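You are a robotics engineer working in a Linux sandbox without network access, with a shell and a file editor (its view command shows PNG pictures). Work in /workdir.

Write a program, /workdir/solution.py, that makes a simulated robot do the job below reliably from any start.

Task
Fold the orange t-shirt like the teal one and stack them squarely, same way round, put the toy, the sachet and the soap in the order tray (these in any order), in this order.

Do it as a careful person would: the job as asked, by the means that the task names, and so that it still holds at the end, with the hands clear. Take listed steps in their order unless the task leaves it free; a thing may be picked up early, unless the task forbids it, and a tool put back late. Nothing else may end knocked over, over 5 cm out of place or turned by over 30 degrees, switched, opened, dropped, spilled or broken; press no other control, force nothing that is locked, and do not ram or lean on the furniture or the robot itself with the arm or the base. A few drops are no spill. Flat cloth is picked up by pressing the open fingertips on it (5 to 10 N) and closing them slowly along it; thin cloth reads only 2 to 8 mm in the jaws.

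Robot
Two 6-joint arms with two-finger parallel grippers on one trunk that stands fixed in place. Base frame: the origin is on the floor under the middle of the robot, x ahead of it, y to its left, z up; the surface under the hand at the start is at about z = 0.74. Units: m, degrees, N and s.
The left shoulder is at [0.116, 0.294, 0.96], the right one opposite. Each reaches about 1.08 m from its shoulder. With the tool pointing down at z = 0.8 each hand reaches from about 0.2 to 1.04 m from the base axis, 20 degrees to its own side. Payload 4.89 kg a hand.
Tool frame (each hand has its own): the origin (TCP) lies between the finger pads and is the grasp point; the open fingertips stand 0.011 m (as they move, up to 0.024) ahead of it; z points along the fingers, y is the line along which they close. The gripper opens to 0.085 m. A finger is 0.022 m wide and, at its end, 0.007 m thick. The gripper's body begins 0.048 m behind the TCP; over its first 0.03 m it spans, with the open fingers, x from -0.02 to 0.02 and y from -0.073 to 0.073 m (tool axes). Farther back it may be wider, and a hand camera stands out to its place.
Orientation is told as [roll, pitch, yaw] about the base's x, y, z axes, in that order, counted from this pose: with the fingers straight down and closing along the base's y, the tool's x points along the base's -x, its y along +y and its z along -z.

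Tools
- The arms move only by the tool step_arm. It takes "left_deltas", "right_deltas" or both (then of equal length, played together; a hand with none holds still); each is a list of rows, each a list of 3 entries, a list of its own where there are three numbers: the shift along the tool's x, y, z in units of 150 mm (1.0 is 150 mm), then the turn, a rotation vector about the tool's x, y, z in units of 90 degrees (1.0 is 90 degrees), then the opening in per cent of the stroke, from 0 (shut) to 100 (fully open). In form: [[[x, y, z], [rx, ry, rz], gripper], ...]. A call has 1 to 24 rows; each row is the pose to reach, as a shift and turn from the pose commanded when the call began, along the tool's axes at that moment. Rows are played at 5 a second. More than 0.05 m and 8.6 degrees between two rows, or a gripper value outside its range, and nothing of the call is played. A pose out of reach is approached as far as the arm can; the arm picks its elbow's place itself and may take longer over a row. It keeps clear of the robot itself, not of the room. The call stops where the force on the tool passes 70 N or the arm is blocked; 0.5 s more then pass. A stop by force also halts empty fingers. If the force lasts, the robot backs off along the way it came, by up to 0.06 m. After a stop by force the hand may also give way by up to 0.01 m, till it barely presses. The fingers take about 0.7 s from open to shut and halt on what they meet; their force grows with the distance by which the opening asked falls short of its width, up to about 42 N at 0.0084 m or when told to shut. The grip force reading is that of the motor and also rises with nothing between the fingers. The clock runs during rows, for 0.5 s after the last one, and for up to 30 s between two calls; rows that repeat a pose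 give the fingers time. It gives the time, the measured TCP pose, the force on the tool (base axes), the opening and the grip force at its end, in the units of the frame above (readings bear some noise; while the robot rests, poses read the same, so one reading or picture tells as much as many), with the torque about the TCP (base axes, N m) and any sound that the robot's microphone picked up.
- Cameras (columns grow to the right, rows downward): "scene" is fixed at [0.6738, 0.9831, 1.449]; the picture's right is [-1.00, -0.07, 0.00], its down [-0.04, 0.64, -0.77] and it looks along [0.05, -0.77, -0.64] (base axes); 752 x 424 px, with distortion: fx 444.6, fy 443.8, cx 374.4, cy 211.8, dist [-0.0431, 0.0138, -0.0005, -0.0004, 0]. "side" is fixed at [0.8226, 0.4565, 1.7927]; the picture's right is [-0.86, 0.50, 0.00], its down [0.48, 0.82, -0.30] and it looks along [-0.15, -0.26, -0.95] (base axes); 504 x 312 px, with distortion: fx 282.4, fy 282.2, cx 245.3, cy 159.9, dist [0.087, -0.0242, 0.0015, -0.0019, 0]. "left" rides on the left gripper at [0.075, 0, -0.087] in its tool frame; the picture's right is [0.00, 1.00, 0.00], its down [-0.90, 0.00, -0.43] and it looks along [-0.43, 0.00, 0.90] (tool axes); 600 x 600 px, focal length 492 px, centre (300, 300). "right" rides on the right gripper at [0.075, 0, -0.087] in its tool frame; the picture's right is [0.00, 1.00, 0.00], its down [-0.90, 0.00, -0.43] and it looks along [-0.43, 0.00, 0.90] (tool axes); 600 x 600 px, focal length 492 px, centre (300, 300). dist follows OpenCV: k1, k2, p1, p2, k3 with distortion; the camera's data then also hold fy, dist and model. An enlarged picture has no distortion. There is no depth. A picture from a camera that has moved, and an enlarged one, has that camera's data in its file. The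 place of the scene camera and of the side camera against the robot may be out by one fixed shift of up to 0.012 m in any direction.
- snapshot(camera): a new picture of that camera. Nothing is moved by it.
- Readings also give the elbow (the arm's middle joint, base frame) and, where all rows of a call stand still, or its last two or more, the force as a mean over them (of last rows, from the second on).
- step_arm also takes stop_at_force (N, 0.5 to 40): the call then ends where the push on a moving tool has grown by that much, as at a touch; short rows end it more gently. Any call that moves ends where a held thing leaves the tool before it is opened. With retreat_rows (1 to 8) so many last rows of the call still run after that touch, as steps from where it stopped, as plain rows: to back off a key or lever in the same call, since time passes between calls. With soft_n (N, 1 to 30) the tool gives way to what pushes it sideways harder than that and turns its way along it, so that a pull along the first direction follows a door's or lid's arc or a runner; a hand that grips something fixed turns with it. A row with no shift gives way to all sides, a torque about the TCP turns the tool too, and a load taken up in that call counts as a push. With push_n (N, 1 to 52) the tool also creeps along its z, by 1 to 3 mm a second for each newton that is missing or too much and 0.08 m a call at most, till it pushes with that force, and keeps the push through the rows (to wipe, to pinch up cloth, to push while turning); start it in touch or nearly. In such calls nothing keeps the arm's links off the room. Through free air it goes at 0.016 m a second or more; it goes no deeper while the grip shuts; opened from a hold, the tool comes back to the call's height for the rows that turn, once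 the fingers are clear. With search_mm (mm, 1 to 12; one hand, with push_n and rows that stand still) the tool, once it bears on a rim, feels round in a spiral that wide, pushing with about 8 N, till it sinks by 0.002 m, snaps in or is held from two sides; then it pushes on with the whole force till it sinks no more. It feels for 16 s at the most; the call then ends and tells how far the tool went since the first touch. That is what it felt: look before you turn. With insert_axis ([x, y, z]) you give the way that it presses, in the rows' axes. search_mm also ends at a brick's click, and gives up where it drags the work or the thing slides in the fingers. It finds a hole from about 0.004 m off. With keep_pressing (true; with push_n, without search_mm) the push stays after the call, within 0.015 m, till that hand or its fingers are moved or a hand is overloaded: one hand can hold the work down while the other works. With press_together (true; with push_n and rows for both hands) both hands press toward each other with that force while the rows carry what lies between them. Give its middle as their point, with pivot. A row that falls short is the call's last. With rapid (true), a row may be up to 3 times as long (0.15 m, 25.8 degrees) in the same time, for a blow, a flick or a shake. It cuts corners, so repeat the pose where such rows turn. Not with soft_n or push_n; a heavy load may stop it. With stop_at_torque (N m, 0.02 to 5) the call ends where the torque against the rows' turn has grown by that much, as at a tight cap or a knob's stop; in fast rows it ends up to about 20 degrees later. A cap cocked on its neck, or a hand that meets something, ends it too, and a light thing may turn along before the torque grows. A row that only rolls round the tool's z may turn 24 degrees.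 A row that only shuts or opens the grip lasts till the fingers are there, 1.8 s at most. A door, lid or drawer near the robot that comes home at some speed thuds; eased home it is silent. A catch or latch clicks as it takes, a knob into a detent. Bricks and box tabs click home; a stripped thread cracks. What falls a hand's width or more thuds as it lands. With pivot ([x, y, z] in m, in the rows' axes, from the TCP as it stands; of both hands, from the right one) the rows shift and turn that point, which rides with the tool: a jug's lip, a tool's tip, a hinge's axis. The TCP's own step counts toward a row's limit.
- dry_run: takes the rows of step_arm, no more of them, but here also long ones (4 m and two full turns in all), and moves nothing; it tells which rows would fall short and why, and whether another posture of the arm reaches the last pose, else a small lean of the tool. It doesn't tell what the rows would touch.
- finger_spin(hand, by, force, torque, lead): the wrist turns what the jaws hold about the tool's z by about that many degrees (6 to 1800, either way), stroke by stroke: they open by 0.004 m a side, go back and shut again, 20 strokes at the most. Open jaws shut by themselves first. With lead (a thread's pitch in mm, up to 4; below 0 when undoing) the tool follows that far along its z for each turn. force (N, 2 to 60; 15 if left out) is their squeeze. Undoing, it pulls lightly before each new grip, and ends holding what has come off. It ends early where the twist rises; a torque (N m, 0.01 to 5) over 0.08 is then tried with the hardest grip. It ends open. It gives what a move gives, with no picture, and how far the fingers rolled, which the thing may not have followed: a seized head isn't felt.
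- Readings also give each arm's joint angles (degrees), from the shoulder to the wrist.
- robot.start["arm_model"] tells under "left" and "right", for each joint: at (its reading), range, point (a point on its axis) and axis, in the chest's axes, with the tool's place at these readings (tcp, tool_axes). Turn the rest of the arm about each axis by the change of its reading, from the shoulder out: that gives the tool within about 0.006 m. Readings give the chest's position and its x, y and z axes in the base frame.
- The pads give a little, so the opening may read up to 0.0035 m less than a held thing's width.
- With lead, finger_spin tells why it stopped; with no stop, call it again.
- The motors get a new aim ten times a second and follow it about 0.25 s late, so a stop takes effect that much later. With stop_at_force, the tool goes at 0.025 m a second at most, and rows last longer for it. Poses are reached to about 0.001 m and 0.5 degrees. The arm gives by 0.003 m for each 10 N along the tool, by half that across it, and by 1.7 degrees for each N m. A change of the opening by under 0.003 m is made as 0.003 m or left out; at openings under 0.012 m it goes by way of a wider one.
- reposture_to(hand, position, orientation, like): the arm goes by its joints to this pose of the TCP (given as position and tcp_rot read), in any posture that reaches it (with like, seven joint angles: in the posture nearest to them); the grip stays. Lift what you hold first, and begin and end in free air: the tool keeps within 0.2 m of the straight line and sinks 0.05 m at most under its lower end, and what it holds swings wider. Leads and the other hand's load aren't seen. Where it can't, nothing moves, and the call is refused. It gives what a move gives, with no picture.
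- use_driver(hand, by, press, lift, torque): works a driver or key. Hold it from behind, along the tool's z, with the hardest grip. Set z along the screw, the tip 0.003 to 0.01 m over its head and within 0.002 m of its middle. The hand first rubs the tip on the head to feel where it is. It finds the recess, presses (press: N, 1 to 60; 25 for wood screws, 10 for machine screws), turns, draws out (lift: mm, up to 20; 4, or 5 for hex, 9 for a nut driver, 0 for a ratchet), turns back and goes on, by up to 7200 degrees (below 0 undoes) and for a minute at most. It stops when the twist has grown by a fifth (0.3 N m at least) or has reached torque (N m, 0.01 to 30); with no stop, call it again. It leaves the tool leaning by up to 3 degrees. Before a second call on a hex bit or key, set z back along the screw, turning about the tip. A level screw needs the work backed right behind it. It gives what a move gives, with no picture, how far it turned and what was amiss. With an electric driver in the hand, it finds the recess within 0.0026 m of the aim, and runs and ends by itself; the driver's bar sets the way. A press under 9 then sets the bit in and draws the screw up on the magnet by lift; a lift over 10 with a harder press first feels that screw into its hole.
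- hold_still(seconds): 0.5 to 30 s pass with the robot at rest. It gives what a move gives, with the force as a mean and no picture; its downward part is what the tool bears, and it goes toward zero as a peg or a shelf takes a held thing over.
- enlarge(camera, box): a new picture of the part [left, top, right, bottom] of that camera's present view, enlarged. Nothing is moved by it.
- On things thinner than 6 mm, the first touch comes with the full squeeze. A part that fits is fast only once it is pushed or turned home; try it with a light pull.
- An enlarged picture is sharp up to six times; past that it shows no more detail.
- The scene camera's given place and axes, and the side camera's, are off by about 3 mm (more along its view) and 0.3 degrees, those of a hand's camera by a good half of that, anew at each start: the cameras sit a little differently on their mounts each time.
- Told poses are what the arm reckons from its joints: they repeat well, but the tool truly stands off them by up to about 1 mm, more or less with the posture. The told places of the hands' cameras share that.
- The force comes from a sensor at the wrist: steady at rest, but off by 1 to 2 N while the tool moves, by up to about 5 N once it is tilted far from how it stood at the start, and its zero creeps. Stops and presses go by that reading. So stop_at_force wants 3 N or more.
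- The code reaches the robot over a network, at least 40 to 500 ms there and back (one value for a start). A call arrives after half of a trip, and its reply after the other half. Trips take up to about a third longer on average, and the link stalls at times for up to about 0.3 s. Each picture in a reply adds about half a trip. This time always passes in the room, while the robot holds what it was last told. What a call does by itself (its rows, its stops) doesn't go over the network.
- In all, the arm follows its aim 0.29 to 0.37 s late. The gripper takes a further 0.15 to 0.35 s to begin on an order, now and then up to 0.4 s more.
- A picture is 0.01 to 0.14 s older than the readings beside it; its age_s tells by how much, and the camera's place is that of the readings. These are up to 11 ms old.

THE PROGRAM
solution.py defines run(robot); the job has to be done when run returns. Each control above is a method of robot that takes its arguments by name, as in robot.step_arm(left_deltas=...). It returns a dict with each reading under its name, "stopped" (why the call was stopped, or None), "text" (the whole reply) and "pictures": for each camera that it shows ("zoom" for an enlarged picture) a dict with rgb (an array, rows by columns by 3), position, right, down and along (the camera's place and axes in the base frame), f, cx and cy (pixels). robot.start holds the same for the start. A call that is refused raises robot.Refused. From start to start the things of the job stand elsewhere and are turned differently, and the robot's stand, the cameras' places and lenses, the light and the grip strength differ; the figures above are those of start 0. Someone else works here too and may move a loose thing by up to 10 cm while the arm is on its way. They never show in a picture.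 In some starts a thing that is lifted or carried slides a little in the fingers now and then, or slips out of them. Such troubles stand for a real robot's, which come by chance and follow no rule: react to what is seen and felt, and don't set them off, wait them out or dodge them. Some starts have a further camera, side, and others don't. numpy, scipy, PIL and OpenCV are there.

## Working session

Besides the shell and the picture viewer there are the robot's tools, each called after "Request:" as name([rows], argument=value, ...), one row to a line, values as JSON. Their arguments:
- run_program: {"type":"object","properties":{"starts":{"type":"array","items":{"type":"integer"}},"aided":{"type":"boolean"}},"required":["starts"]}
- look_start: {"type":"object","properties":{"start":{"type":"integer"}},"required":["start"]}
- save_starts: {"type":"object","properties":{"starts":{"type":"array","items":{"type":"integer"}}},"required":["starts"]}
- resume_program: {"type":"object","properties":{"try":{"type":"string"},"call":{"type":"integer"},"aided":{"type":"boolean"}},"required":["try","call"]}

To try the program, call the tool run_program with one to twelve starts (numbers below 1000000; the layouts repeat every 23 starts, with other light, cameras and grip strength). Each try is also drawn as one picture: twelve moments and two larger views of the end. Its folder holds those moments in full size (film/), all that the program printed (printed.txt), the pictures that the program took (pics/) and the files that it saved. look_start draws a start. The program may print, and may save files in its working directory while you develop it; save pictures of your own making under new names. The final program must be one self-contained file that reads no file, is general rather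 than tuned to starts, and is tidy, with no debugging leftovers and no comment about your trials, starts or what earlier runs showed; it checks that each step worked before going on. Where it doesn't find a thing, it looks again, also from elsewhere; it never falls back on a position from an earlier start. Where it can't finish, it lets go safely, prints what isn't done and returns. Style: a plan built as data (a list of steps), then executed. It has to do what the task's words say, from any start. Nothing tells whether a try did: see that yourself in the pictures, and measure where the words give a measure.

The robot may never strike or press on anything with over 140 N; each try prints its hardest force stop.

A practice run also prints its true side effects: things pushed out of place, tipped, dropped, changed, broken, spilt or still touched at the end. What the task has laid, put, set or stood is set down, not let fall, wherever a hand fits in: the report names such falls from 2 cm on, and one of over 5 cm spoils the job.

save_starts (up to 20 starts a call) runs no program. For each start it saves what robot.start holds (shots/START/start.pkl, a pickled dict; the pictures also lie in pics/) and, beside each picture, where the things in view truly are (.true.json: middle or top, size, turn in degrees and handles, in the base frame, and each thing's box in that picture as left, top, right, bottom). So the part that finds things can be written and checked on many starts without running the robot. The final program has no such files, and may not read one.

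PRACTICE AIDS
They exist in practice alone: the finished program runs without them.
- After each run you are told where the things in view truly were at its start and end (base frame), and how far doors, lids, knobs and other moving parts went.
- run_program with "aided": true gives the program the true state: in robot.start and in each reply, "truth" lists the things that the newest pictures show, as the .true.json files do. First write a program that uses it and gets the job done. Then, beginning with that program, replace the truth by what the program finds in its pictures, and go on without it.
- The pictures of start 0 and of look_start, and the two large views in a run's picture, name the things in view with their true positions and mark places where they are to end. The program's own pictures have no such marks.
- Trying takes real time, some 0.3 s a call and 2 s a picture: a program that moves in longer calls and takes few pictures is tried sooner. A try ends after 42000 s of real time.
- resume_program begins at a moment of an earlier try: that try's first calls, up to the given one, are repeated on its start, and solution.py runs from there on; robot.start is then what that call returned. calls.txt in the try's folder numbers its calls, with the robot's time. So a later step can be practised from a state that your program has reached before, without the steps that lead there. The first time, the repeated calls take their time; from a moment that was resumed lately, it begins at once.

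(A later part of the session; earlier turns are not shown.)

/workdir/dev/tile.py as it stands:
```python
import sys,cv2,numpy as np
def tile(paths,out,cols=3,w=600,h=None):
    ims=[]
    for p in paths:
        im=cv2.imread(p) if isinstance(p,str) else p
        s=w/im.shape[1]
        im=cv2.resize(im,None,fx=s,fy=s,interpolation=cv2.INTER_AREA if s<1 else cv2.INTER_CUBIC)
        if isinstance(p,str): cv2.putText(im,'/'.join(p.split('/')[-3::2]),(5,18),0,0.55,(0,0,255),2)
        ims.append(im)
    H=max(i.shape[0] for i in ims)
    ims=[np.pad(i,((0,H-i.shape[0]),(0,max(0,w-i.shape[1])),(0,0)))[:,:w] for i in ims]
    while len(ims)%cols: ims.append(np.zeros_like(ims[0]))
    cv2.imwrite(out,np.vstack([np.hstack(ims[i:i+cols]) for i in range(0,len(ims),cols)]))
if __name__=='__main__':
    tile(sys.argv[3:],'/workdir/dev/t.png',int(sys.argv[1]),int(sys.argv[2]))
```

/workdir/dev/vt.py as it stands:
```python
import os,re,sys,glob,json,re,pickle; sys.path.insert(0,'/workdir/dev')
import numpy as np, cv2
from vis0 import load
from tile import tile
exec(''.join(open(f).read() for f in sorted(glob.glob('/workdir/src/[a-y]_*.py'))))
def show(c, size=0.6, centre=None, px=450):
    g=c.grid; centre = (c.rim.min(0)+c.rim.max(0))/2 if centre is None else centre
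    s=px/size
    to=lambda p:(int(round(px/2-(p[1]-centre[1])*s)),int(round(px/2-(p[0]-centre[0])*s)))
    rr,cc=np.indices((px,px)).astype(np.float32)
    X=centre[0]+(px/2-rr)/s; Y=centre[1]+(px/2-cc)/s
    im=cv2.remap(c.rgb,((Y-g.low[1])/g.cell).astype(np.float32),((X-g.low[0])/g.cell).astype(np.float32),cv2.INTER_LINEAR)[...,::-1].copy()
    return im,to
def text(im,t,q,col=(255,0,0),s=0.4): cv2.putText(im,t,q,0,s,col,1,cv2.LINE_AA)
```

```bash
cd /workdir; cat src/e_open.py
```

```text
# ---------------------------------------------------------------- opening the shirt

# The shirt's pattern: how far its points lie from the middle line, and how far from the hem.
LENGTH = 0.465
HEM_HALF, CUFF_HALF = 0.173, 0.264
CUFF_RUN = 0.355
FLANK_SLANT, SHOULDER_SLANT = 14.3, 18.0
FOLD_HALF = 0.097
DRAG_SKEW = 9.0
WORK = Grid((0.15, -0.85), (1.3, 0.35), 0.001)


class Frame:
    """Axes on the table: the run goes along the shirt toward its collar, the reach across it."""

    def __init__(self, origin, along, out):
        self.origin, self.along, self.out = origin, along, out

    def place(self, run, reach):
        return self.origin + run * self.along + reach * self.out

    def read(self, points):
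        return (points - self.origin) @ self.along, (points - self.origin) @ self.out


def park(job, hand):
    """A route to where a hand is out of the other's way."""
    return clear_of_table(job.arms, hand) + [(vec(job.near + 0.04, job.left - 0.12 + 0.3 * SIDE[hand], 1.09), tool(), 100)]


def find_pile(job):
    """Measures where the teal shirt lies and which way its collar points."""
    box, picture = measure(job.arms, "teal", 0.5, job.pile.origin if job.pile else None)
    heading = max((box.yaw + turn for turn in (0, 90, 180, 270)),
                  key=lambda heading: collar_marks(picture, box, heading) + 0.005 * math.cos(math.radians(heading)))
    job.pile = Frame(box.centre, way(heading), across(way(heading)))
    log("PILE", box.centre, heading)
    return box


def find_room(job):
    """Marks out the free part of the table, to the right of the pile."""
    job.arms.hurry({"right": park(job, "right")})
    front, right = find_pile(job).corners().min(0)
    job.edge, job.near, job.left = front - 0.03, np.clip(front + 0.01, 0.48, 0.64), min(right - 0.06, 0.12)


def look_at_shirt(job, height=0.003):
    """The whole shirt as the right hand sees it from high up."""
    arms, aim = job.arms, vec(min(job.near + 0.05, 0.62), job.left - 0.28)
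    others = [aim + vec(0.0, -0.3), aim + vec(-0.12, 0.15)]
    for _ in range(4):
        arms.hurry({"right": clear_of_table(arms, "right") + [(at(aim, TABLE + 0.59), tool(), 100)], "left": park(job, "left")})
        cloth = Cloth(arms.picture("right"), WORK, TABLE + height)
        if cloth.area < 0.008:
            aim = others.pop(0) if others else aim
        elif cloth.area > 0.05 and abs(cloth.middle()[1] - aim[1]) > 0.09 and -0.6 < cloth.middle()[1] < 0.0:
            aim = vec(aim[0], cloth.middle()[1])
        else:
            break
    if cloth.area < 0.008:
        raise Trouble("the orange shirt is nowhere to be seen")
    log("LOOK area", cloth.area, "print", cloth.print_area() * 1e4)
    return cloth


def look_at_heap(job, cloth):
    """A closer look, for a shirt that lies in a heap."""
    tips = at(cloth.middle() - vec(0.04, 0.0), TABLE + 0.29)
    axes = next((axes for axes in (tipped(0.0, lean * way(outward("right", tips))) for lean in np.arange(0.0, 40.0, 2.5))
                 if reaches("right", tips, axes)), None)
    if axes is None:
        return cloth
    job.arms.hurry({"right": [(tips + 0.02 * UP, axes, 100)], "left": [(vec(0.55, 0.42, 1.08),)]})
    closer = Cloth(job.arms.picture("right"), WORK, TABLE + 0.003)
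    return closer if closer.area > 0.6 * cloth.area and not closer.is_cut_off() else cloth


def look_at_pile(job):
    """What the left hand sees of the orange shirt on the pile and round it."""
    arms, centre = job.arms, job.pile.origin
    arms.hurry({"right": [(arms.position["right"] + 0.04 * UP,)] + park(job, "right"),
                "left": [(arms.position["left"] + 0.04 * UP,), (np.maximum(arms.position["left"], (0.4, 0.3, TABLE + 0.28)),)]})
    return Cloth(look_at(arms, centre, 0.5), Grid(centre - 0.25, centre + 0.25, 0.001), PILE_TOP + 0.014)


def lay_in_lane(job):
    """Lifts the cloth that the hands hold and lays it out on the free part of the table."""
    arms, hands = job.arms, holders(job.arms)
    for free in set(HANDS) - set(hands):
        aside = vec(job.near + 0.05, 0.5 * SIDE[free] - 0.1, 1.1)
        arms.hurry({free: [(arms.position[free] + 0.05 * UP, None, 100), (aside, tool())]})
    span = np.linalg.norm((arms.position["left"] - arms.position["right"])[:2]) if len(hands) == 2 else 0.0
    yaws = {h: outward(h, arms.position[h]) + 9 * SIDE[h] - Posture(h, *arms.pose(h)).roll[0] for h in hands}
    upright = {h: UPRIGHT for h in hands}
    route = {h: [(at(arms.position[h], max(arms.position[h][2], TABLE + 0.3)),)] for h in hands}
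    for x, height in ((job.near, 0.42), (min(job.near + 0.38, 0.9), 0.02)):
        tips = bar(vec(x, job.left - 0.25), height, 90, span)
        for h, chosen in holding({h: tips[h] for h in hands}, yaws, upright, upright).items():
            route[h].append(shut_at(tips[h], *chosen))
    arms.move(route, swing=14)


def fetch(job, cloth):
    """Pinches the shirt with one hand, away from its rim and from the pile's, and brings it to the free part of the table."""
    arms = job.arms
    run, reach = job.pile.read(cloth.grid.xy)
    off_rim = np.abs(np.maximum(np.abs(run) - PILE_HALF[0], np.abs(reach) - PILE_HALF[1]))
    inward = ndimage.distance_transform_edt(cloth.mask) * cloth.grid.cell
    score = np.minimum(inward, 0.05) + np.minimum(off_rim, 0.04) + run / 100
    spot = cloth.grid.place(np.unravel_index(np.argmax(score * cloth.mask), score.shape))
    hand = "left" if spot[1] > 0 else "right"
    axes = tipped(*holding({hand: at(spot, TABLE)}, {hand: outward(hand, spot)}, {hand: UPRIGHT}, {hand: UPRIGHT})[hand])
    low = tcp_over(at(spot, TABLE), axes, 50.0)
    arms.hurry({hand: [(low + 0.11 * UP, axes, 50.0)], OTHER[hand]: park(job, OTHER[hand])})
    arms.move({hand: [(low,)]}, stop_at_force=5)
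    arms.move({hand: [(None, None, 0.0, 6), (None, None, 0.0)]})
    if not holders(arms):
        raise Trouble("the fingers did not catch the cloth")
    lay_in_lane(job)
    open_hands(arms)


def just_tried(job, *tips):
    return sum(any(np.linalg.norm(tip.point - place) < 0.06 for place in job.tried) for tip in tips)


def keeps_face(cloth, left, right):
    """Whether the same face stays up when the cloth is dragged away from the robot by these two points."""
    return (cloth.grid.xy[cloth.mask].mean(0) - right) @ across(left - right) > 0


def front_is_up(cloth):
    """The picture on the front shows unless the cloth lies doubled over it."""
    return cloth.print_area() > 0.5e-4 or cloth.area < 0.125


def flank_holds(job, cloth, tips, hand):
    """Cuff and hem corner of one side, the cuff for the given hand; first those that lay the shirt on its front."""
    def merit(pair):
        cuff, hem = pair
        return cuff.quality + hem.quality + 2 * (keeps_face(cloth, cuff.point, hem.point) != front_is_up(cloth))

    flanks = [(a, b) for a, b in itertools.permutations(tips, 2) if cloth.area > 0.10
              and min(a.quality, b.quality) > 0.15 and just_tried(job, a, b) < 2 and cloth.is_flank(a, b)]
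    for cuff, hem in sorted(flanks, key=merit, reverse=True):
        yield "flank", hand, {hand: cuff, OTHER[hand]: hem}


def shoulder_holds(job, cloth, tips, hand):
    """A cuff, for the given hand, and the far collar point."""
    pairs = [(a, b) for a, b in itertools.permutations(tips, 2) if just_tried(job, a, b) < 2 and cloth.is_shoulders(a, b)]
    for cuff, collar in sorted(pairs, key=lambda pair: -pair[0].quality - pair[1].quality):
        yield "shoulders", hand, {hand: cuff, OTHER[hand]: collar}


def corner_holds(job, cloth, tips):
    """Any two corners: the crisper, the farther apart and the more on one side of the cloth, the better."""
    def merit(pair):
        a, b = pair
        return (sum(min(t.quality, 0.45) / 0.45 for t in pair) + 5 * min(np.linalg.norm(a.point - b.point), 0.3)
                - 40 * cloth.area * cloth.overhang(a.point, b.point) - (0.0, 0.1, 1.0)[just_tried(job, a, b)]
                - abs(wrap(bearing(a.point - b.point) - 90)) / 600 - (a.point[0] + b.point[0]) / 4)

    pairs = [(a, b) for a, b in itertools.permutations(tips, 2) if np.linalg.norm(a.point - b.point) > 0.14]
    for left, right in sorted(pairs, key=merit, reverse=True):
        yield "corners", None, {"left": left, "right": right}


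def choose_hold(job, cloth):
    """Pinches at the most useful pair of corners that the hands can take, and the way to lay the shirt out; or None."""
    tips = [tip for tip in cloth.tips() if tip.point[0] > job.edge]
    log("tips", [(np.round(t.point, 3).tolist(), round(float(t.quality), 2)) for t in tips])
    for kind, cuff_hand, corners in itertools.chain(
            flank_holds(job, cloth, tips, "left"),
            shoulder_holds(job, cloth, tips, "left"),
            shoulder_holds(job, cloth, tips, "right"),
            flank_holds(job, cloth, tips, "right"),
            corner_holds(job, cloth, tips)):
        pinches = {h: CornerPinch(corners[h].point, corners[h].out, 0.015, 40.0) for h in HANDS}
        heading = heading_of(spots_of(pinches))
        if abs(heading - 90) > 120:
            continue
        if kind == "flank":
            slant = -FLANK_SLANT if keeps_face(cloth, corners["left"].point, corners["right"].point) else FLANK_SLANT
            turns = {h: 90 + SIDE[cuff_hand] * (slant - 6) - heading for h in HANDS}
            lay = partial(drape, turns=turns, cuff_hand=cuff_hand)
        else:
            turns = {h: wrap(90 * SIDE[h] - bearing(pinches[h].out)) for h in HANDS}
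            lay = partial(spread, turns=turns, cuff_hand=cuff_hand)
        if plan_pinches(pinches, turns):
            log("HOLD", kind + str(cuff_hand)[0], [p.point.round(3).tolist() for p in pinches.values()], [round(p.yaw) for p in pinches.values()], turns)
            return pinches, lay
    return None


def spread(job, hold, turns, cuff_hand):
    """Lifts the shirt, draws it taut between the hands and lays it out away from the robot.

    A hand that holds a cuff stays behind the one at the collar, so that the body hangs and falls straight."""
    side = SIDE.get(cuff_hand, 0.0)
    depth, y = (0.43, job.left - 0.24 + 0.03 * side) if cuff_hand else (0.42, job.left - 0.30)
    end = vec(min(job.near + depth - 0.03, 0.97), y, TABLE + 0.011)
    start = vec(end[0] - depth - 0.09, y, TABLE + depth)
    level, aslant = way(SHOULDER_SLANT * side)

    def station(part, span):
        up, ahead = way(90 * part)
        half = span / 2 * vec(-aslant * ahead, level, -aslant * up)
        return {h: start + part * (end - start) + SIDE[h] * half for h in HANDS}

    hold.swing_to(station(0.0, max(np.linalg.norm(hold.grips["left"] - hold.grips["right"]) - 0.02, 0.2)), turns, swing=14)
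    hold.carry(station(0.0, 0.6), stop_at_force=3.5)
    span = np.linalg.norm(np.subtract(*hold.tips().values())) - 0.015
    log("taut", span)
    hold.carry(station(0.04, span), station(0.5, span), station(1.0, span))
    hold.let_go()
    job.tried = [tips[:2] for tips in station(1.0, span).values()]


def drape(job, hold, turns, cuff_hand):
    """Lays the shirt out by one side and brings that side back over it; with the collar to the left, that is the first fold.

    It is dragged aslant, toward its hem, so that the collar trails and comes to lie flat."""
    hem_hand, along = OTHER[cuff_hand], way(90 * SIDE[cuff_hand])
    frame = Frame(vec(job.near + FOLD_HALF + CUFF_HALF, job.left - 0.015 - LENGTH / 2) - LENGTH / 2 * along, along, way(0))
    run = {cuff_hand: CUFF_RUN + 0.002, hem_hand: 0.011}
    flap = {cuff_hand: CUFF_HALF - FOLD_HALF - 0.014, hem_hand: HEM_HALF - FOLD_HALF - 0.011}
    laid = {cuff_hand: flap[cuff_hand] - 0.015, hem_hand: flap[hem_hand] - 0.002}
    flat = {h: frame.place(run[h], flap[h]) + vec(0.0, 0.005 * SIDE[h]) for h in HANDS}

    def dragged(height, short, skew=DRAG_SKEW):
        pull = way(-skew * SIDE[cuff_hand])
        higher = {h: (flat[h] - flat[cuff_hand]) @ pull for h in HANDS}
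        return {h: at(flat[h] - (short + 0.6 * higher[h]) * pull, TABLE + height + higher[h]) for h in HANDS}

    def folded(part, height):
        return {h: at(frame.place(run[h], -part * laid[h]), TABLE + 0.013 + height * flap[h]) for h in HANDS}

    hold.swing_to(dragged(0.53, 0.66), turns, swing=14)
    hold.carry(dragged(0.40, 0.51), dragged(0.27, 0.32), dragged(0.14, 0.15), dragged(0.14, 0.11, 0.0))
    hold.carry(folded(0.0, 0.8), folded(0.55, 0.52), folded(0.9, 0.18), folded(1.0, 0.0), step=0.035)
    hold.let_go()
    job.tried = [tips[:2] for tips in folded(1.0, 0.0).values()]
    if cuff_hand == "left":
        job.frame, job.leeway = frame, job.leeway + 0.06


def lay_out(job):
    """Takes the shirt by the best two corners that show and lays it out; by cuff and hem, that makes the first fold too."""
    job.frame = None
    if job.near_pile:
        cloth = look_at_pile(job)
        job.near_pile = np.sum(cloth.mask & (cloth.grid.xy[..., 1] > job.left + 0.04)) * cloth.grid.cell ** 2 > 0.003
        if job.near_pile:
            return fetch(job, cloth)
    cloth = look_at_shirt(job)
    chosen = choose_hold(job, look_at_heap(job, cloth) if cloth.area < 0.055 else cloth)
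    if chosen is None:
        return fetch(job, cloth)
    pinches, lay = chosen
    job.tried = [pinch.point for pinch in pinches.values()]
    return lay(job, take(job.arms, pinches, 2))
```

```bash
cd /workdir; cat src/f_fold.py src/g_things.py src/h_plan.py
```

```text
# ---------------------------------------------------------------- folding and stacking

HEM_BITE, FOLD_BITE = 0.028, 0.03
HEM_BEYOND = 0.014
CUFF_SLACK = 0.02


def within(job, *measures):
    """Whether every deviation is inside its limit; the limits widen a little with each new try at the folds."""
    return all(abs(deviation) < limit * job.leeway for deviation, limit in measures)


def along_far_fold(cloth, frame):
    """The frame set on the far fold at the hem, as it lies, and how far that fold strays from a straight line."""
    run, _ = frame.read(cloth.rim)
    origin, along, stray = cloth.side(frame.origin, frame.along, frame.out, run.min() + 0.05, run.max() - 0.07)
    frame = Frame(origin, along, -across(along))
    run, reach = frame.read(cloth.rim)
    frame.origin = frame.place(run[reach > -0.08].min(), 0.0)
    return frame, stray


def lies_ready(job):
    """Whether the shirt lies on its front, straight, with the far side folded in as far as it should be."""
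    if job.frame is None:
        return False
    cloth = job.cloth = look_at_shirt(job)
    frame, stray = along_far_fold(cloth, job.frame)
    collar = cloth.collar(frame.along)
    cuff = frame.read(cloth.farthest(-frame.out))
    hem = frame.read(cloth.farthest(-frame.out - frame.along))
    corner = frame.read(cloth.farthest(frame.out + frame.along))
    log("READY stray", stray, "collar", None if collar is None else np.array(frame.read(collar)).T.ravel(), "short", sum(corner) - (0 if collar is None else frame.read(collar)[0].mean()), "print", cloth.print_area() * 1e4, "cuff", np.array(cuff), "hem", np.array(hem), "moved", np.array(job.frame.read(frame.origin)), "turn", wrap(bearing(frame.along) - bearing(job.frame.along)))
    if collar is None or cloth.print_area() > 2e-4:
        return False
    runs, reach = frame.read(collar)
    length, job.half = runs.mean(), -reach.mean()
    job.frame = Frame(frame.place((length - LENGTH) / 2, 0.0), frame.along, frame.out)
    return within(job, (stray, 0.018), (length - LENGTH - 0.02, 0.021), (np.ptp(runs), 0.022),
                  (job.half - FOLD_HALF - 0.004, 0.011), (length - sum(corner) - 0.021, 0.021),
                  (cuff[1] + job.half + CUFF_HALF, 0.035), (hem[1] + FOLD_HALF + HEM_HALF, 0.038), (hem[0] - 0.01, 0.04))


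def corner_pinch(cloth, direction, tilt):
    """A pinch at the corner that stands out most in a direction."""
    point = cloth.farthest(direction)
    tips = [tip for tip in cloth.tips() if np.linalg.norm(tip.point - point) < 0.015]
    point, out = (tips[0].point, tips[0].out) if tips else (point, unit(direction))
    return CornerPinch(point, out, 0.015 if tilt == 0 else 0.017, 38.0, tilt)


def take_at(arms, choices, turn=0.0):
    """Takes the cloth with the first pair of pinches that the arms can reach."""
    for pinches in choices:
        if plan_pinches(pinches, {h: turn for h in HANDS}):
            return take(arms, pinches, 3)
    raise Trouble("the edges of the shirt cannot be reached")


def read_grips(frame, hold):
    """Run and reach of each hand's grip."""
    return (dict(zip(HANDS, both)) for both in frame.read(np.array([hold.grips[h] for h in HANDS])))


def fold_near_side(job):
    """Draws the shirt smooth and toward the robot by its near cuff and hem corner, then folds that side in."""
    cloth, frame = job.cloth, job.frame
    hold = take_at(job.arms, ({"left": corner_pinch(cloth, 0.2 * frame.along - frame.out, tilt),
                               "right": corner_pinch(cloth, -frame.along - frame.out, tilt)} for tilt in (25, 0)))
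    runs, grips = read_grips(frame, hold)
    runs = {"left": np.clip(runs["left"], CUFF_RUN - 0.015, CUFF_RUN + 0.01), "right": min(runs["right"], 0.014)}
    grips["right"] = min(grips["right"], -job.half - HEM_HALF + 0.024)
    fold = -2 * np.clip(job.half, FOLD_HALF - 0.003, FOLD_HALF + 0.003) - 0.005
    shift = max(0.04, frame.place(0.0, fold)[0] - max(job.edge + 0.055, 0.505))
    hold.carry(*({h: at(frame.place(runs[h], grips[h] - drawn), TABLE + height) for h in HANDS}
                 for drawn, height in ((0.008, 0.016), (shift, 0.02))), step=0.03)
    flap = {h: fold - grips[h] for h in HANDS}
    slack, rest = {"left": CUFF_SLACK, "right": -0.004}, {"left": 0.018, "right": 0.008}

    def folded(part, height):
        return {h: at(frame.place(runs[h], fold - shift + part * flap[h] - max(part, 0.0) * slack[h]),
                      TABLE + rest[h] + height * flap[h]) for h in HANDS}

    hold.carry(folded(-0.6, 0.5), folded(0.0, 0.75), folded(0.55, 0.52), folded(0.9, 0.18), folded(1.0, 0.0),
               step=0.035, lean=-30 * frame.out)
    hold.let_go(0.012 * frame.out)
    log("NEAR fold", fold, "shift", shift)


def lies_square(job, height, length, width):
    """Whether the shirt lies with two straight sides and is of this length and width; sets the frame in its middle."""
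    cloth = job.cloth = look_at_shirt(job, height)
    frame = job.frame
    run, _ = frame.read(cloth.rim)
    far, near = (cloth.side(frame.origin, frame.along, out, run.min() + 0.04, run.max() - 0.06)
                 for out in (frame.out, -frame.out))
    along = unit(far[1] + near[1])
    frame = Frame((far[0] + near[0]) / 2, along, -across(along))
    run, reach = frame.read(cloth.rim)
    frame.origin = frame.place((run.min() + run.max()) / 2, 0.0)
    widths = np.array([np.subtract(*sides_near(cloth, frame, end)) @ frame.out for end in (-along, along)])
    log("SQUARE length", np.ptp(run), "widths", widths, "all", np.ptp(reach), "stray", far[2], near[2], "fill", cloth.area / (np.ptp(run) * np.ptp(reach)), "at", frame.origin, bearing(along), "collar", None if cloth.collar(along) is None else np.array(frame.read(cloth.collar(along))).T.ravel())
    square = cloth.print_area() < 2e-4 and within(
        job, (np.ptp(run) - length, 0.028), (np.abs(widths - width).max(), 0.024), (np.ptp(reach) - width, 0.033),
        (max(far[2], near[2]), 0.017), (1 - cloth.area / (np.ptp(run) * np.ptp(reach)), 0.19))
    if square:
        job.frame, job.length = frame, np.ptp(run)
    return square


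def lies_as_strip(job):
    """Whether both sides are folded in, with the collar in the middle."""
    if not lies_square(job, 0.008, LENGTH + 0.012, 2 * FOLD_HALF):
        return False
    collar = job.cloth.collar(job.frame.along)
    return collar is None or within(job, (job.frame.read(collar)[1].mean() + 0.003, 0.016))


def lies_as_packet(job):
    return lies_square(job, 0.014, LENGTH / 2, 2 * FOLD_HALF + 0.008)


def sides_near(cloth, frame, end):
    """The points of the far and of the near side that stand out most, a little way from one end."""
    band = cloth.rim[np.abs(cloth.rim @ end - (cloth.rim @ end).max() + 0.06) < 0.03]
    return band[np.argmax(band @ frame.out)], band[np.argmin(band @ frame.out)]


def end_pinches(cloth, frame, far_hand, bite, thickness, tilt):
    """Pinches of the end that lies opposite the collar, a little way in from its two sides."""
    far, near = sides_near(cloth, frame, -frame.along)
    return {far_hand: EdgePinch(cloth, far - 0.028 * frame.out, -frame.along, bite, thickness, tilt),
            OTHER[far_hand]: EdgePinch(cloth, near + 0.028 * frame.out, -frame.along, bite, thickness, tilt)}


def fold_in_half(job):
    """Takes the strip by its hem and lays the hem on the collar."""
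    cloth, frame = job.cloth, job.frame
    collar = cloth.collar(frame.along)
    goal = (job.length / 2 - 0.008 if collar is None else frame.read(collar)[0].mean()) + HEM_BEYOND - HEM_BITE + 0.003
    hold = take_at(job.arms, (end_pinches(cloth, frame, "right", HEM_BITE, 0.004, tilt) for tilt in (20, 6, 0, -8)))
    runs, grips = read_grips(frame, hold)
    aside = frame.read(sum(sides_near(cloth, frame, frame.along)) / 2)[1] - np.mean(list(grips.values()))

    def station(part, height):
        return {h: at(frame.place(runs[h] + part * (goal - runs[h]), grips[h] + part * aside), TABLE + height) for h in HANDS}

    hold.carry(station(0.02, 0.035), station(0.2, 0.12), station(0.5, 0.17), station(0.78, 0.125),
               station(0.95, 0.055), station(1.0, 0.018), step=0.04, lean=UPRIGHT)
    hold.let_go(0.012 * frame.along)


def stack(job):
    """Takes the packet by its fold, turns it while it hangs and lays it on the pile with its other face up."""
    cloth, frame = job.cloth, job.frame
    find_pile(job)
    pile, turn = job.pile, wrap(bearing(job.pile.along) - bearing(-frame.along))
    hold = take_at(job.arms, (end_pinches(cloth, frame, "left", FOLD_BITE, 0.009, tilt) for tilt in (10, 20, 0)), turn)
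    runs, grips = read_grips(frame, hold)
    fold, top = np.mean(list(runs.values())), PILE_TOP - TABLE
    hang = job.length / 2 - fold

    def station(where, ahead, height):
        return {h: at(where.place(fold + ahead, grips[h]), TABLE + height) for h in HANDS}

    hold.carry(station(frame, 0.0, 0.035), station(frame, 0.2 * hang, 0.55 * hang),
               station(frame, 0.6 * hang, hang + top + 0.02), step=0.04, lean=UPRIGHT)
    yaws = {h: hold.yaws[h] + turn for h in HANDS}
    lead = next((lead for lead in np.arange(0.04, -0.02, -0.005)
                 if ways_to_hold(station(pile, hang + lead, top + hang + 0.03), yaws, hold.wishes, hold.wishes)), -0.02)
    target, job.near_pile = Frame(pile.place(min(lead, 0.0) - 0.003, -0.001), pile.along, pile.out), True
    hold.swing_to(station(pile, hang + lead, top + hang + 0.03), {h: turn for h in HANDS}, step=0.04)
    job.arms.settle()
    hold.carry(station(target, hang + 0.005, top + hang - 0.015), station(target, 0.6 * hang, top + 0.65 * hang),
               station(target, 0.3 * hang, top + 0.38 * hang), station(target, 0.1 * hang, top + 0.16 * hang),
               station(target, 0.0, top + 0.012), step=0.03)
    hold.let_go(-0.04 * pile.along)


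def lies_on_pile(job):
    """Whether the shirt covers the pile edge to edge, with the picture on its front showing."""
    if not job.near_pile:
        return False
    cloth = look_at_pile(job)
    if cloth.rim is None:
        return False
    run, reach = job.pile.read(cloth.rim)
    edges = np.array([[-run.min(), -reach.min()], [run.max(), reach.max()]])
    inward = np.min(PILE_HALF - np.abs(np.dstack(job.pile.read(cloth.grid.xy))), axis=2)
    border, middle = cloth.plain[(inward > 0.012) & (inward < 0.035)].mean(), cloth.plain[inward > 0.035].mean()
    log("STACKED run", run.min(), run.max(), "reach", reach.min(), reach.max(), "size", edges.sum(0), "border", border, "middle", middle, job.arms.picture("scene")["f"])
    return (np.abs(edges - PILE_HALF).max() < 0.025 and np.abs(edges.sum(0) - 2 * PILE_HALF).max() < 0.025
            and border > 0.72 and 0.55 < middle < 0.9)


# ---------------------------------------------------------------- small things into the tray

# Where in the tray each of the goods is wanted, from its middle: away from the robot, and to the left.
GOODS = {"soap": (0.034, -0.003), "sachet": (-0.035, 0.034), "toy": (-0.028, -0.041)}
TRAY_FLOOR = 0.004
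TRAY_HALF = 0.072
CARRY_HEIGHT = 0.046
GRIP_HEIGHT = 0.005


class Tray:
    """The order tray; its first axis is the one that points away from the robot."""

    def __init__(self, box, heading):
        self.centre, self.heading = box.centre, heading + wrap(box.yaw - heading, 90)
        self.axes = np.array([way(self.heading), across(way(self.heading))])

    def inside(self, points):
        return (np.asarray(points) - self.centre) @ self.axes.T

    def outside(self, place):
        return self.centre + np.asarray(place) @ self.axes

    def holds(self, box):
        return box is not None and np.abs(self.inside(box.corners())).max() < TRAY_HALF + 0.008

    def free_place(self, name, wish, others):
        """The place nearest to the wish with room for a thing and for the fingers at its sides."""
        grid = Grid((-0.1, -0.1), (0.1, 0.1), 0.001)
        free = (np.abs(grid.xy).max(2) < TRAY_HALF).astype(np.uint8)
        for box in others:
            cv2.fillConvexPoly(free, grid.index(self.inside(box.corners()))[:, ::-1].round().astype(np.int32), 0)
        room = ndimage.distance_transform_edt(free) * grid.cell
        length, width = SHAPES[name][:2]
        run, aside = np.abs(np.mgrid[-40:41, -40:41]) * grid.cell
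        shape = (run <= length / 2) & (aside <= width / 2) | (run <= 0.02) & (aside <= width / 2 + 0.008)
        room = cv2.erode(room.astype(np.float32), shape.astype(np.uint8))
        score = np.minimum(room, 0.006) - 0.03 * np.linalg.norm(grid.xy - wish, axis=2)
        return grid.place(np.unravel_index(np.argmax(score), grid.shape))


def lean_for(xy, yaw, least=0.0):
    """The least lean with which the left hand reaches down to a place, and how far behind it the fingers grip."""
    for lean in np.arange(least, 46.0, 2.5):
        behind = 0.017 * np.clip((lean - 10) / 15, 0, 1)
        axes, tips = tool(yaw, lean), at(xy - behind * way(yaw), TABLE + 0.01)
        if all(reaches("left", tips - 0.022 * axes[:, 2] + rise * UP, axes) for rise in (0.0, CARRY_HEIGHT)):
            break
    return lean, behind


def survey_tray(job):
    """Looks into the tray; returns the footprints of the goods that lie in it."""
    box, picture = measure(job.arms, "tray", 0.30, job.tray.centre if job.tray else None)
    job.tray = Tray(box, job.tray.heading if job.tray else outward("left", box.centre))
    boxes = {name: find_box(picture, name, 0.5, TABLE + TRAY_FLOOR) for name in GOODS}
    return {name: box for name, box in boxes.items() if job.tray.holds(box)}


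def hover_over(job, name, lean, behind):
    """Brings the open hand over a thing, following it if it has moved; returns its middle, its heading and tool axes."""
    arms, box = job.arms, search(job.arms, name, job.tray.centre - vec(0.15, 0.0))
    for _ in range(5):
        ahead = outward("left", box.centre)
        yaw = ahead + wrap(box.yaw - ahead, 180)
        axes = tool(yaw, lean_for(box.centre, yaw, lean)[0])
        spot = box.centre - behind * way(yaw)
        arms.hurry({"left": [(tcp_over(at(spot, TABLE + 0.085), axes, 100), axes, 100)]})
        seen = find_box(arms.picture("left"), name, 0.3)
        if seen and np.linalg.norm(seen.centre - box.centre) < 0.012 and abs(wrap(seen.yaw - yaw, 180)) < 8:
            yaw += wrap(seen.yaw - yaw, 180)
            return seen.centre, yaw, tool(yaw, lean_for(box.centre, yaw, lean)[0])
        box = seen or search(arms, name, box.centre)
    raise Trouble("the %s does not stay in view" % name)


def squeezes(arms, force=1.0):
    """Whether the left hand holds one of the goods."""
    return arms.width["left"] > 0.01 and arms.reply["left_grasp_force"] > force


def pick_up(job, name, lean, behind):
    """Grips a thing no harder than needed and lifts it; returns where its near bottom edge is in tool axes."""
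    arms, (length, width) = job.arms, SHAPES[name][:2]
    centre, yaw, axes = hover_over(job, name, lean, behind)
    low = tcp_over(at(centre - behind * way(yaw), TABLE + GRIP_HEIGHT), axes, 100 * width / STROKE)
    job.way_back = (low, axes)
    arms.move({"left": [(low + 0.03 * UP, axes, 100 * (width + 0.013) / STROKE, 4), (None, None, None, 2)]})
    if arms.move({"left": [(low,)]}, stop_at_force=6):
        raise Trouble("the fingers met something beside the %s" % name)
    for asked in np.arange(width - 0.003, 0.012, -0.0035):
        stopped = arms.move({"left": [(None, None, 100 * asked / STROKE)]})
        if not stopped and squeezes(arms, 6.0):
            arms.move({"left": [(low + CARRY_HEIGHT * UP, None, None, 3)]})
            break
    if not squeezes(arms) or arms.position["left"][2] < low[2] + CARRY_HEIGHT / 2:
        raise Trouble("the %s did not come up" % name)
    return axes.T @ (at(centre - length / 2 * way(yaw), TABLE) - low)


def put_back(job):
    """Brings the thing that the left hand holds back to where it was taken."""
    arms, (low, axes) = job.arms, job.way_back
    arms.move({"left": [(at(arms.position["left"], low[2] + CARRY_HEIGHT),), (low + CARRY_HEIGHT * UP, axes)]}, step=0.03)
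    arms.move({"left": [(low + 0.001 * UP,)]}, stop_at_force=4)


def set_down(job, name, place, lean, heel):
    """Carries the held thing low over the rim and lowers it to the tray's floor."""
    arms, tray = job.arms, job.tray
    axes = tool(tray.heading, lean)
    low = at(tray.outside(place - vec(SHAPES[name][0] / 2, 0.0)), TABLE + TRAY_FLOOR + 0.001) - axes @ heel
    arms.move({"left": [(low + (CARRY_HEIGHT - TRAY_FLOOR) * UP, axes)]}, step=0.03)
    if not squeezes(arms):
        raise Trouble("the %s slipped out of the fingers" % name)
    arms.move({"left": [(low,)]}, stop_at_force=4)
    if arms.position["left"][2] > low[2] + 0.012:
        raise Trouble("the %s met something on its way into the tray" % name)
    open_hands(arms, ["left"])


def put_in_tray(job, name):
    job.arms.hurry({"right": park(job, "right")})
    inside = survey_tray(job)
    if name not in inside:
        place = job.tray.free_place(name, vec(*GOODS[name]), inside.values())
        lean, behind = lean_for(job.tray.outside(place), job.tray.heading)
        log("PLACE", name, place, lean, behind, job.tray.centre, job.tray.heading, list(inside))
        set_down(job, name, place, lean, pick_up(job, name, min(lean, 10.0), behind))


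def lies_in_tray(job, name):
    return name in survey_tray(job)


# ---------------------------------------------------------------- the plan

Step = namedtuple("Step", "words act check needs_last tries")


class Job:
    """The arms, and what has been found out about the scene."""

    def __init__(self, robot):
        self.arms = Arms(robot)
        self.mishaps = (Trouble, robot.Refused)
        self.edge, self.near, self.left = 0.42, 0.48, 0.12      # the free part of the table, until it is measured
        self.pile = self.tray = self.cloth = self.frame = None
        self.half = self.length = self.way_back = None
        self.tried, self.near_pile, self.leeway = [], False, 1.0


def build_plan():
    """The goods are gone through twice, since one may lie in the way of another."""
    shirt = [
        Step("find the teal shirt", find_room, lambda job: job.pile is not None, False, 3),
        Step("lay the orange shirt on its front and fold its far side in", lay_out, lies_ready, True, 24),
        Step("fold its near side in", fold_near_side, lies_as_strip, True, 5),
        Step("fold it in half", fold_in_half, lies_as_packet, True, 5),
        Step("stack it on the teal shirt", stack, lies_on_pile, True, 4),
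    ]
    goods = [Step("put the %s in the tray" % name, partial(put_in_tray, name=name), partial(lies_in_tray, name=name), False, 5)
             for name in GOODS]
    return shirt + goods + goods


def let_go_safely(job):
    """Sets down whatever the hands hold and draws them back."""
    arms = job.arms
    try:
        if any(arms.position[h][2] > PILE_TOP + 0.06 for h in holders(arms)):
            lay_in_lane(job)
        elif squeezes(arms) and not holders(arms):
            put_back(job)
    except job.mishaps as trouble:
        print("while letting go: %s" % trouble)
    open_hands(arms)


def worked(job, step):
    try:
        return step.check(job)
    except job.mishaps as trouble:
        print("%s: %s" % (step.words, trouble))
        log("CHECK", trouble)
        return False


def execute(job, plan):
    """Does and checks step after step; after a failure it goes on from the last result that holds. Returns what isn't done."""
    tries, done, index = [step.tries for step in plan], [False] * len(plan), 0
    while index < len(plan):
        step = plan[index]
        if tries[index] == 0 or step.needs_last and not done[index - 1]:
            index += 1
            continue
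        tries[index] -= 1
        log("STEP", index, step.words)
        try:
            step.act(job)
        except job.mishaps as trouble:
            print("%s: %s" % (step.words, trouble))
            log("TROUBLE", trouble)
            let_go_safely(job)
        done[index] = worked(job, step)
        if done[index]:
            index += 1
        elif tries[index]:
            while plan[index].needs_last and not worked(job, plan[index - 1]):
                index -= 1
                done[index] = False
    outcome = {step.words: finished for step, finished in zip(plan, done)}
    return [words for words, finished in outcome.items() if not finished]


def run(robot):
    job = Job(robot)
    undone = execute(job, build_plan())
    job.arms.hurry({h: park(job, h) for h in HANDS})
    print("not done: " + "; ".join(undone) if undone else "all done")
```

```bash
cd /workdir; cat dev/fin.py; cat dev/ends018.txt; cat dev/stick.py; ls runs; ls runs/018* | head -30
```

```text
# fin.py RUN px cols [starts]: measure the last stack of unlogged runs against the true pile
exec(open('/workdir/dev/vt.py').read())
run_=sys.argv[1]; px=int(sys.argv[2]); cols=int(sys.argv[3]); ims=[]
G=Grid((0.1,-0.7),(1.2,0.8),0.001)
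for l in open(f'/workdir/dev/ends{run_}.txt'):
    v=np.array(l.split(),float); s=int(v[0])
    if sys.argv[4:] and str(s) not in sys.argv[4:]: continue
    d=f'/workdir/runs/{run_}_start{s}'; a=way(v[3]+90); pile=Frame(v[1:3],a,across(a)); best=None
    for f in sorted(glob.glob(d+'/pics/*_left.png'))[1:]:
        p=load(f); u,w,_=project(p,at(pile.origin,0.74))
        if abs(u-300)<30 and abs(w-300)<30 and abs(np.linalg.norm(p['position']-at(pile.origin,0.74))-0.5)<0.02: best=f
    c=Cloth(load(best),G,0.794); run,reach=pile.read(c.rim); n=pile.read(v[10:12])
    print(s,best[-12:],'edges mm near %4.0f far %4.0f right %4.0f left %4.0f'%tuple(1000*(np.array([-run.min(),run.max(),-reach.min(),reach.max()])-PILE_HALF[[0,0,1,1]])),
      '| size %+3.0f %+3.0f'%(1000*(np.ptp(run)-.244),1000*(np.ptp(reach)-.215)),'| neck %3.0f own %3.0f'%(1000*n[1],1000*(n[1]-(reach.min()+reach.max())/2)),
      '| hem',np.round(1000*np.array(pile.read(v[4:6]))),v[6],np.round(1000*np.array(pile.read(v[7:9]))),v[9])
    im,to=show(c,0.34,centre=pile.origin,px=px); im=np.clip(im*(215/np.percentile(im[...,2],85)),0,255).astype(np.uint8); text(im,f'{s}',(4,16),(0,0,255),0.6)
    P=[pile.place(i*0.122,j*0.1075) for i,j in((1,1),(1,-1),(-1,-1),(-1,1))]
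    cv2.polylines(im,[np.array([to(p) for p in P])],True,(200,120,0),1,cv2.LINE_AA)
    for q in (v[4:6],v[7:9],v[10:12]): cv2.circle(im,to(q),3,(255,255,255),1)
    ims.append(im)
tile(ims,'/workdir/dev/t.png',cols,px)
12 0.579 0.361 -88 0.679 0.488 0.752 0.669 0.294 0.793 0.692 0.361
13 0.675 0.295 -98 0.799 0.347 0.784 0.767 0.219 0.793 0.786 0.287
14 0.443 0.237 -87 0.557 0.302 0.805 0.56 0.152 0.79 0.556 0.239
15 0.421 0.229 -97 0.549 0.315 0.779 0.517 0.103 0.792 0.535 0.233
16 0.379 0.329 -94 0.494 0.371 0.788 0.468 0.249 0.783 0.489 0.306
17 0.636 0.252 -85 0.737 0.356 0.782 0.761 0.165 0.79 0.75 0.279
18 0.643 0.311 -89 0.75 0.366 0.783 0.753 0.239 0.784 0.754 0.305
19 0.719 0.327 -91 0.84 0.405 0.789 0.798 0.231 0.786 0.826 0.314
20 0.627 0.326 -78 0.721 0.451 0.779 0.752 0.276 0.792 0.722 0.335
21 0.511 0.257 -92 0.645 0.335 0.787 0.62 0.156 0.789 0.628 0.258
22 0.637 0.294 -87 0.733 0.345 0.789 0.756 0.216 0.789 0.759 0.295
exec(open('/workdir/dev/vt.py').read())
G=Grid((0.1,-0.7),(1.2,0.8),0.001)
def metrics(c,a):
    fr=Frame(c.middle(),a,across(a)); hull=cv2.convexHull(c.rim.astype(np.float32))[:,0]
    m=ndimage.binary_fill_holes(morph(c.mask,cv2.MORPH_CLOSE,6)); run,reach=fr.read(c.grid.xy[m]); out=[]
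    for v,w in ((run,reach),(reach,run)):
        h,e=np.histogram(v,np.arange(-.2,.2,.002)); k=np.flatnonzero(h>0.5*np.percentile(h[h>0],70))
        out+=[e[k[0]]-v.min(),v.max()-e[k[-1]+1]]
    p=[]
    for v in (run,reach): p+=[np.percentile(v,2)-v.min(),v.max()-np.percentile(v,98)]
    return np.array(out)*1000,np.array(p)*1000,m.sum()*1e-6/(np.ptp(run)*np.ptp(reach)),np.ptp(run)*1000,np.ptp(reach)*1000
if __name__=='__main__':
  for r in sys.argv[1:]:
    for d in sorted(glob.glob(f'/workdir/runs/{r}_start*')):
        R=[f for f in sorted(glob.glob(d+'/pics/*_right.png'))[1:] if load(f)['position'][2]>1.35]
        c=Cloth(load(R[-1]),G,0.755); b=Box(c.rim); a=way(90+wrap(b.yaw-90,90)); A=metrics(c,a)
        n=int(R[-1].split('/')[-1][:3]); L=[f for f in sorted(glob.glob(d+'/pics/*_left.png')) if int(f.split('/')[-1][:3])>n]
        pb=find_box(load(L[0]),'teal',0.3); a=way(wrap(pb.yaw,90)); p0=load(L[0])['position']
        f=[f for f in L[1:] if np.linalg.norm(load(f)['position']-p0)<0.02][0]
        B=metrics(Cloth(load(f),G,0.794),a)
        print(d[-12:].replace('start',''),' || '.join('%s %s fill %.2f %3.0fx%3.0f'%(np.round(M[0]).astype(int),np.round(M[1]).astype(int),*M[2:]) for M in (A,B)))
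        if d.endswith('12'):
            class T: pass
            t=T(); t.grid=G; rgb,_=G.view(load(L[0]),0.772); t.mask=largest(coloured(rgb,'teal')); t.rim=outline(G,t.mask); t.middle=lambda:pb.centre
            print('teal',metrics(t,a)); t.rgb=rgb; cv2.imwrite('/workdir/dev/t.png',show(t,0.34,pb.centre,600)[0])
002_start0
003_start0
003_start1
004_start0
004_start1
004_start10
004_start11
004_start2
004_start3
004_start4
004_start5
004_start6
004_start7
004_start8
004_start9
005_start0
005_start1
005_start10
005_start11
005_start2
005_start3
005_start4
005_start5
005_start6
005_start7
005_start8
005_start9
007_start0
007_start1
007_start10
007_start3
007_start6
007_start9
008_start0
008_start1
008_start10
008_start11
008_start2
008_start3
008_start4
008_start5
008_start6
008_start7
008_start8
008_start9
009_start0
009_start1
009_start10
009_start11
009_start2
009_start3
009_start4
009_start5
009_start6
009_start7
009_start8
009_start9
010_start0
010_start1
010_start10
010_start11
010_start2
010_start3
010_start4
010_start5
010_start6
010_start7
010_start8
010_start9
011_start2
012_start0
012_start1
012_start10
012_start11
012_start2
012_start3
012_start4
012_start5
012_start6
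012_start7
012_start8
012_start9
013_start23
013_start24
013_start25
013_start26
013_start27
013_start28
013_start29
013_start30
013_start31
013_start32
013_start33
013_start34
014_start46
014_start47
014_start48
014_start49
014_start50
014_start51
014_start52
014_start53
014_start54
014_start55
014_start56
014_start57
015_start69
015_start70
015_start71
015_start72
015_start73
015_start74
015_start75
015_start76
015_start77
015_start78
015_start79
015_start80
016_start100
016_start101
016_start102
016_start103
016_start92
016_start93
016_start94
016_start95
016_start96
016_start97
016_start98
016_start99
017_start115
017_start116
017_start117
017_start118
017_start119
017_start120
017_start121
017_start122
017_start123
017_start124
017_start125
017_start126
018_start12
018_start13
018_start14
018_start15
018_start16
018_start17
018_start18
018_start19
018_start20
018_start21
018_start22
runs/018_start12:
calls.txt
film
film.png
pics
printed.txt
solution.py

runs/018_start13:
calls.txt
film
film.png
pics
printed.txt
solution.py

runs/018_start14:
calls.txt
film
film.png
pics
printed.txt
solution.py

runs/018_start15:
calls.txt
film
film.png
pics
printed.txt
```

```bash
cd /workdir; python3 dev/fin.py 018 460 4; python3 dev/stick.py 018
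```

```text
12 088_left.png edges mm near    3 far    3 right    1 left   14 | size  +5 +15 | neck  -4 own -11 | hem [104. 123.] 0.752 [ 88. -70.] 0.793
13 090_left.png edges mm near    1 far    2 right    5 left    3 | size  +3  +8 | neck   8 own   8 | hem [116.  69.] 0.784 [102. -62.] 0.793
14 113_left.png edges mm near    2 far    1 right   11 left    1 | size  +3 +12 | neck  -4 own   1 | hem [117.  59.] 0.805 [112. -91.] 0.79
15 090_left.png edges mm near    1 far    2 right    7 left   18 | size  +3 +24 | neck  18 own  12 | hem [117. 101.] 0.779 [ 111. -113.] 0.792
16 136_left.png edges mm near    3 far    3 right    9 left   -7 | size  +7  +2 | neck -15 own  -7 | hem [112.  50.] 0.788 [ 94. -74.] 0.783
17 090_left.png edges mm near   -5 far   12 right    7 left    7 | size  +7 +14 | neck  17 own  17 | hem [110.  95.] 0.782 [117. -98.] 0.79
18 088_left.png edges mm near    4 far   -3 right   -1 left   -3 | size  +1  -4 | neck  -8 own  -7 | hem [108.  53.] 0.783 [109. -74.] 0.784
19 090_left.png edges mm near    7 far    1 right   15 left   -6 | size  +8  +9 | neck -11 own  -1 | hem [120.  80.] 0.789 [ 81. -95.] 0.786
20 087_left.png edges mm near    6 far    1 right    7 left    9 | size  +6 +17 | neck -11 own -12 | hem [118. 103.] 0.779 [112. -75.] 0.792
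21 094_left.png edges mm near   -8 far   14 right   13 left   -2 | size  +5 +11 | neck   5 own  13 | hem [131.  83.] 0.787 [112. -97.] 0.789
22 089_left.png edges mm near   -4 far   15 right    4 left   -4 | size +10  +0 | neck  -5 own  -1 | hem [99. 46.] 0.789 [115. -84.] 0.789
/018_12 [1 9 4 1] [ 6 14  8  5] fill 0.92 240x203 || [ 2 12  4 12] [ 7 17 10 13] fill 0.86 252x230
teal (array([3.06377474, 3.08013003, 2.90437423, 4.90146175]), array([7.67077895, 8.0654919 , 6.80908432, 8.66582636]), np.float64(0.9281333963489492), np.float64(230.14390476592334), np.float64(205.80583597504955))
/018_13 [ 1 12  1  4] [ 6 14  6  8] fill 0.91 237x203 || [ 1 11  7  6] [ 7 15 11  9] fill 0.89 248x223
/018_14 [2 4 2 2] [6 8 8 7] fill 0.94 235x216 || [ 3 11  7  3] [ 8 14 11  8] fill 0.90 248x226
/018_15 [2 6 4 4] [ 7 11  8  8] fill 0.91 239x216 || [ 2 12  4  4] [ 7 16 10 10] fill 0.90 249x240
/018_16 [ 1 14  5  2] [ 6 15  9  6] fill 0.91 241x203 || [ 4 12 11  2] [ 9 17 12  7] fill 0.87 252x217
/018_17 [2 8 1 3] [ 7 11  4  8] fill 0.94 236x194 || [ 1 16  9  6] [ 8 18 11 10] fill 0.86 253x230
/018_18 [ 3 13  3  1] [ 7 16  7  6] fill 0.91 242x194 || [ 1 12  8 10] [ 7 14 11 13] fill 0.87 247x212
/018_19 [ 5 26  1  7] [ 9 25  7 10] fill 0.85 246x209 || [ 1 14 11  5] [ 7 18 13  9] fill 0.87 253x224
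/018_20 [ 2 14  4  5] [ 6 18  7  9] fill 0.88 248x207 || [ 1 13  4 17] [ 7 17  8 16] fill 0.86 252x232
/018_21 [4 5 2 4] [9 9 7 9] fill 0.91 232x212 || [ 3 11  6  5] [ 8 15 11  9] fill 0.88 248x227
/018_22 [ 2 15  4  1] [ 6 18 10  6] fill 0.90 241x206 || [ 4 17  3  6] [ 9 20  7 10] fill 0.88 258x215
```

View /workdir/dev/t.png

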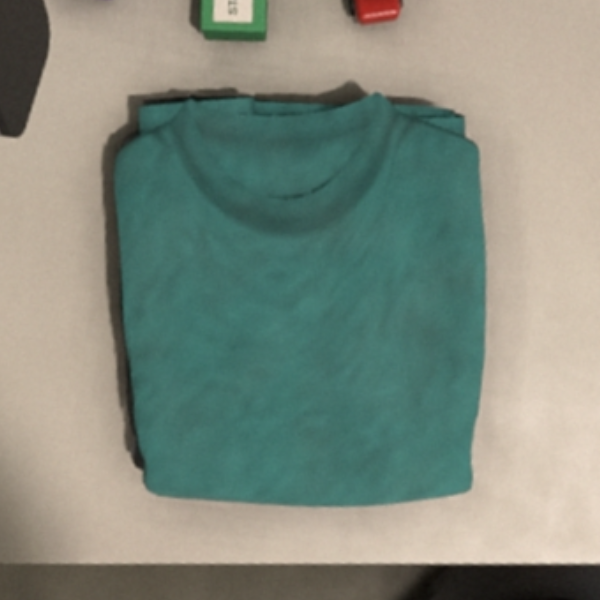

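```bash
cd /workdir; python3 dev/fin.py 018 460 4 >/dev/null; cp dev/t.png dev/t1.png; cat dev/vt.py
```

```text
import os,re,sys,glob,json,re,pickle; sys.path.insert(0,'/workdir/dev')
import numpy as np, cv2
from vis0 import load
from tile import tile
exec(''.join(open(f).read() for f in sorted(glob.glob('/workdir/src/[a-y]_*.py'))))
def show(c, size=0.6, centre=None, px=450):
    g=c.grid; centre = (c.rim.min(0)+c.rim.max(0))/2 if centre is None else centre
    s=px/size
    to=lambda p:(int(round(px/2-(p[1]-centre[1])*s)),int(round(px/2-(p[0]-centre[0])*s)))
    rr,cc=np.indices((px,px)).astype(np.float32)
    X=centre[0]+(px/2-rr)/s; Y=centre[1]+(px/2-cc)/s
    im=cv2.remap(c.rgb,((Y-g.low[1])/g.cell).astype(np.float32),((X-g.low[0])/g.cell).astype(np.float32),cv2.INTER_LINEAR)[...,::-1].copy()
    return im,to
def text(im,t,q,col=(255,0,0),s=0.4): cv2.putText(im,t,q,0,s,col,1,cv2.LINE_AA)
```

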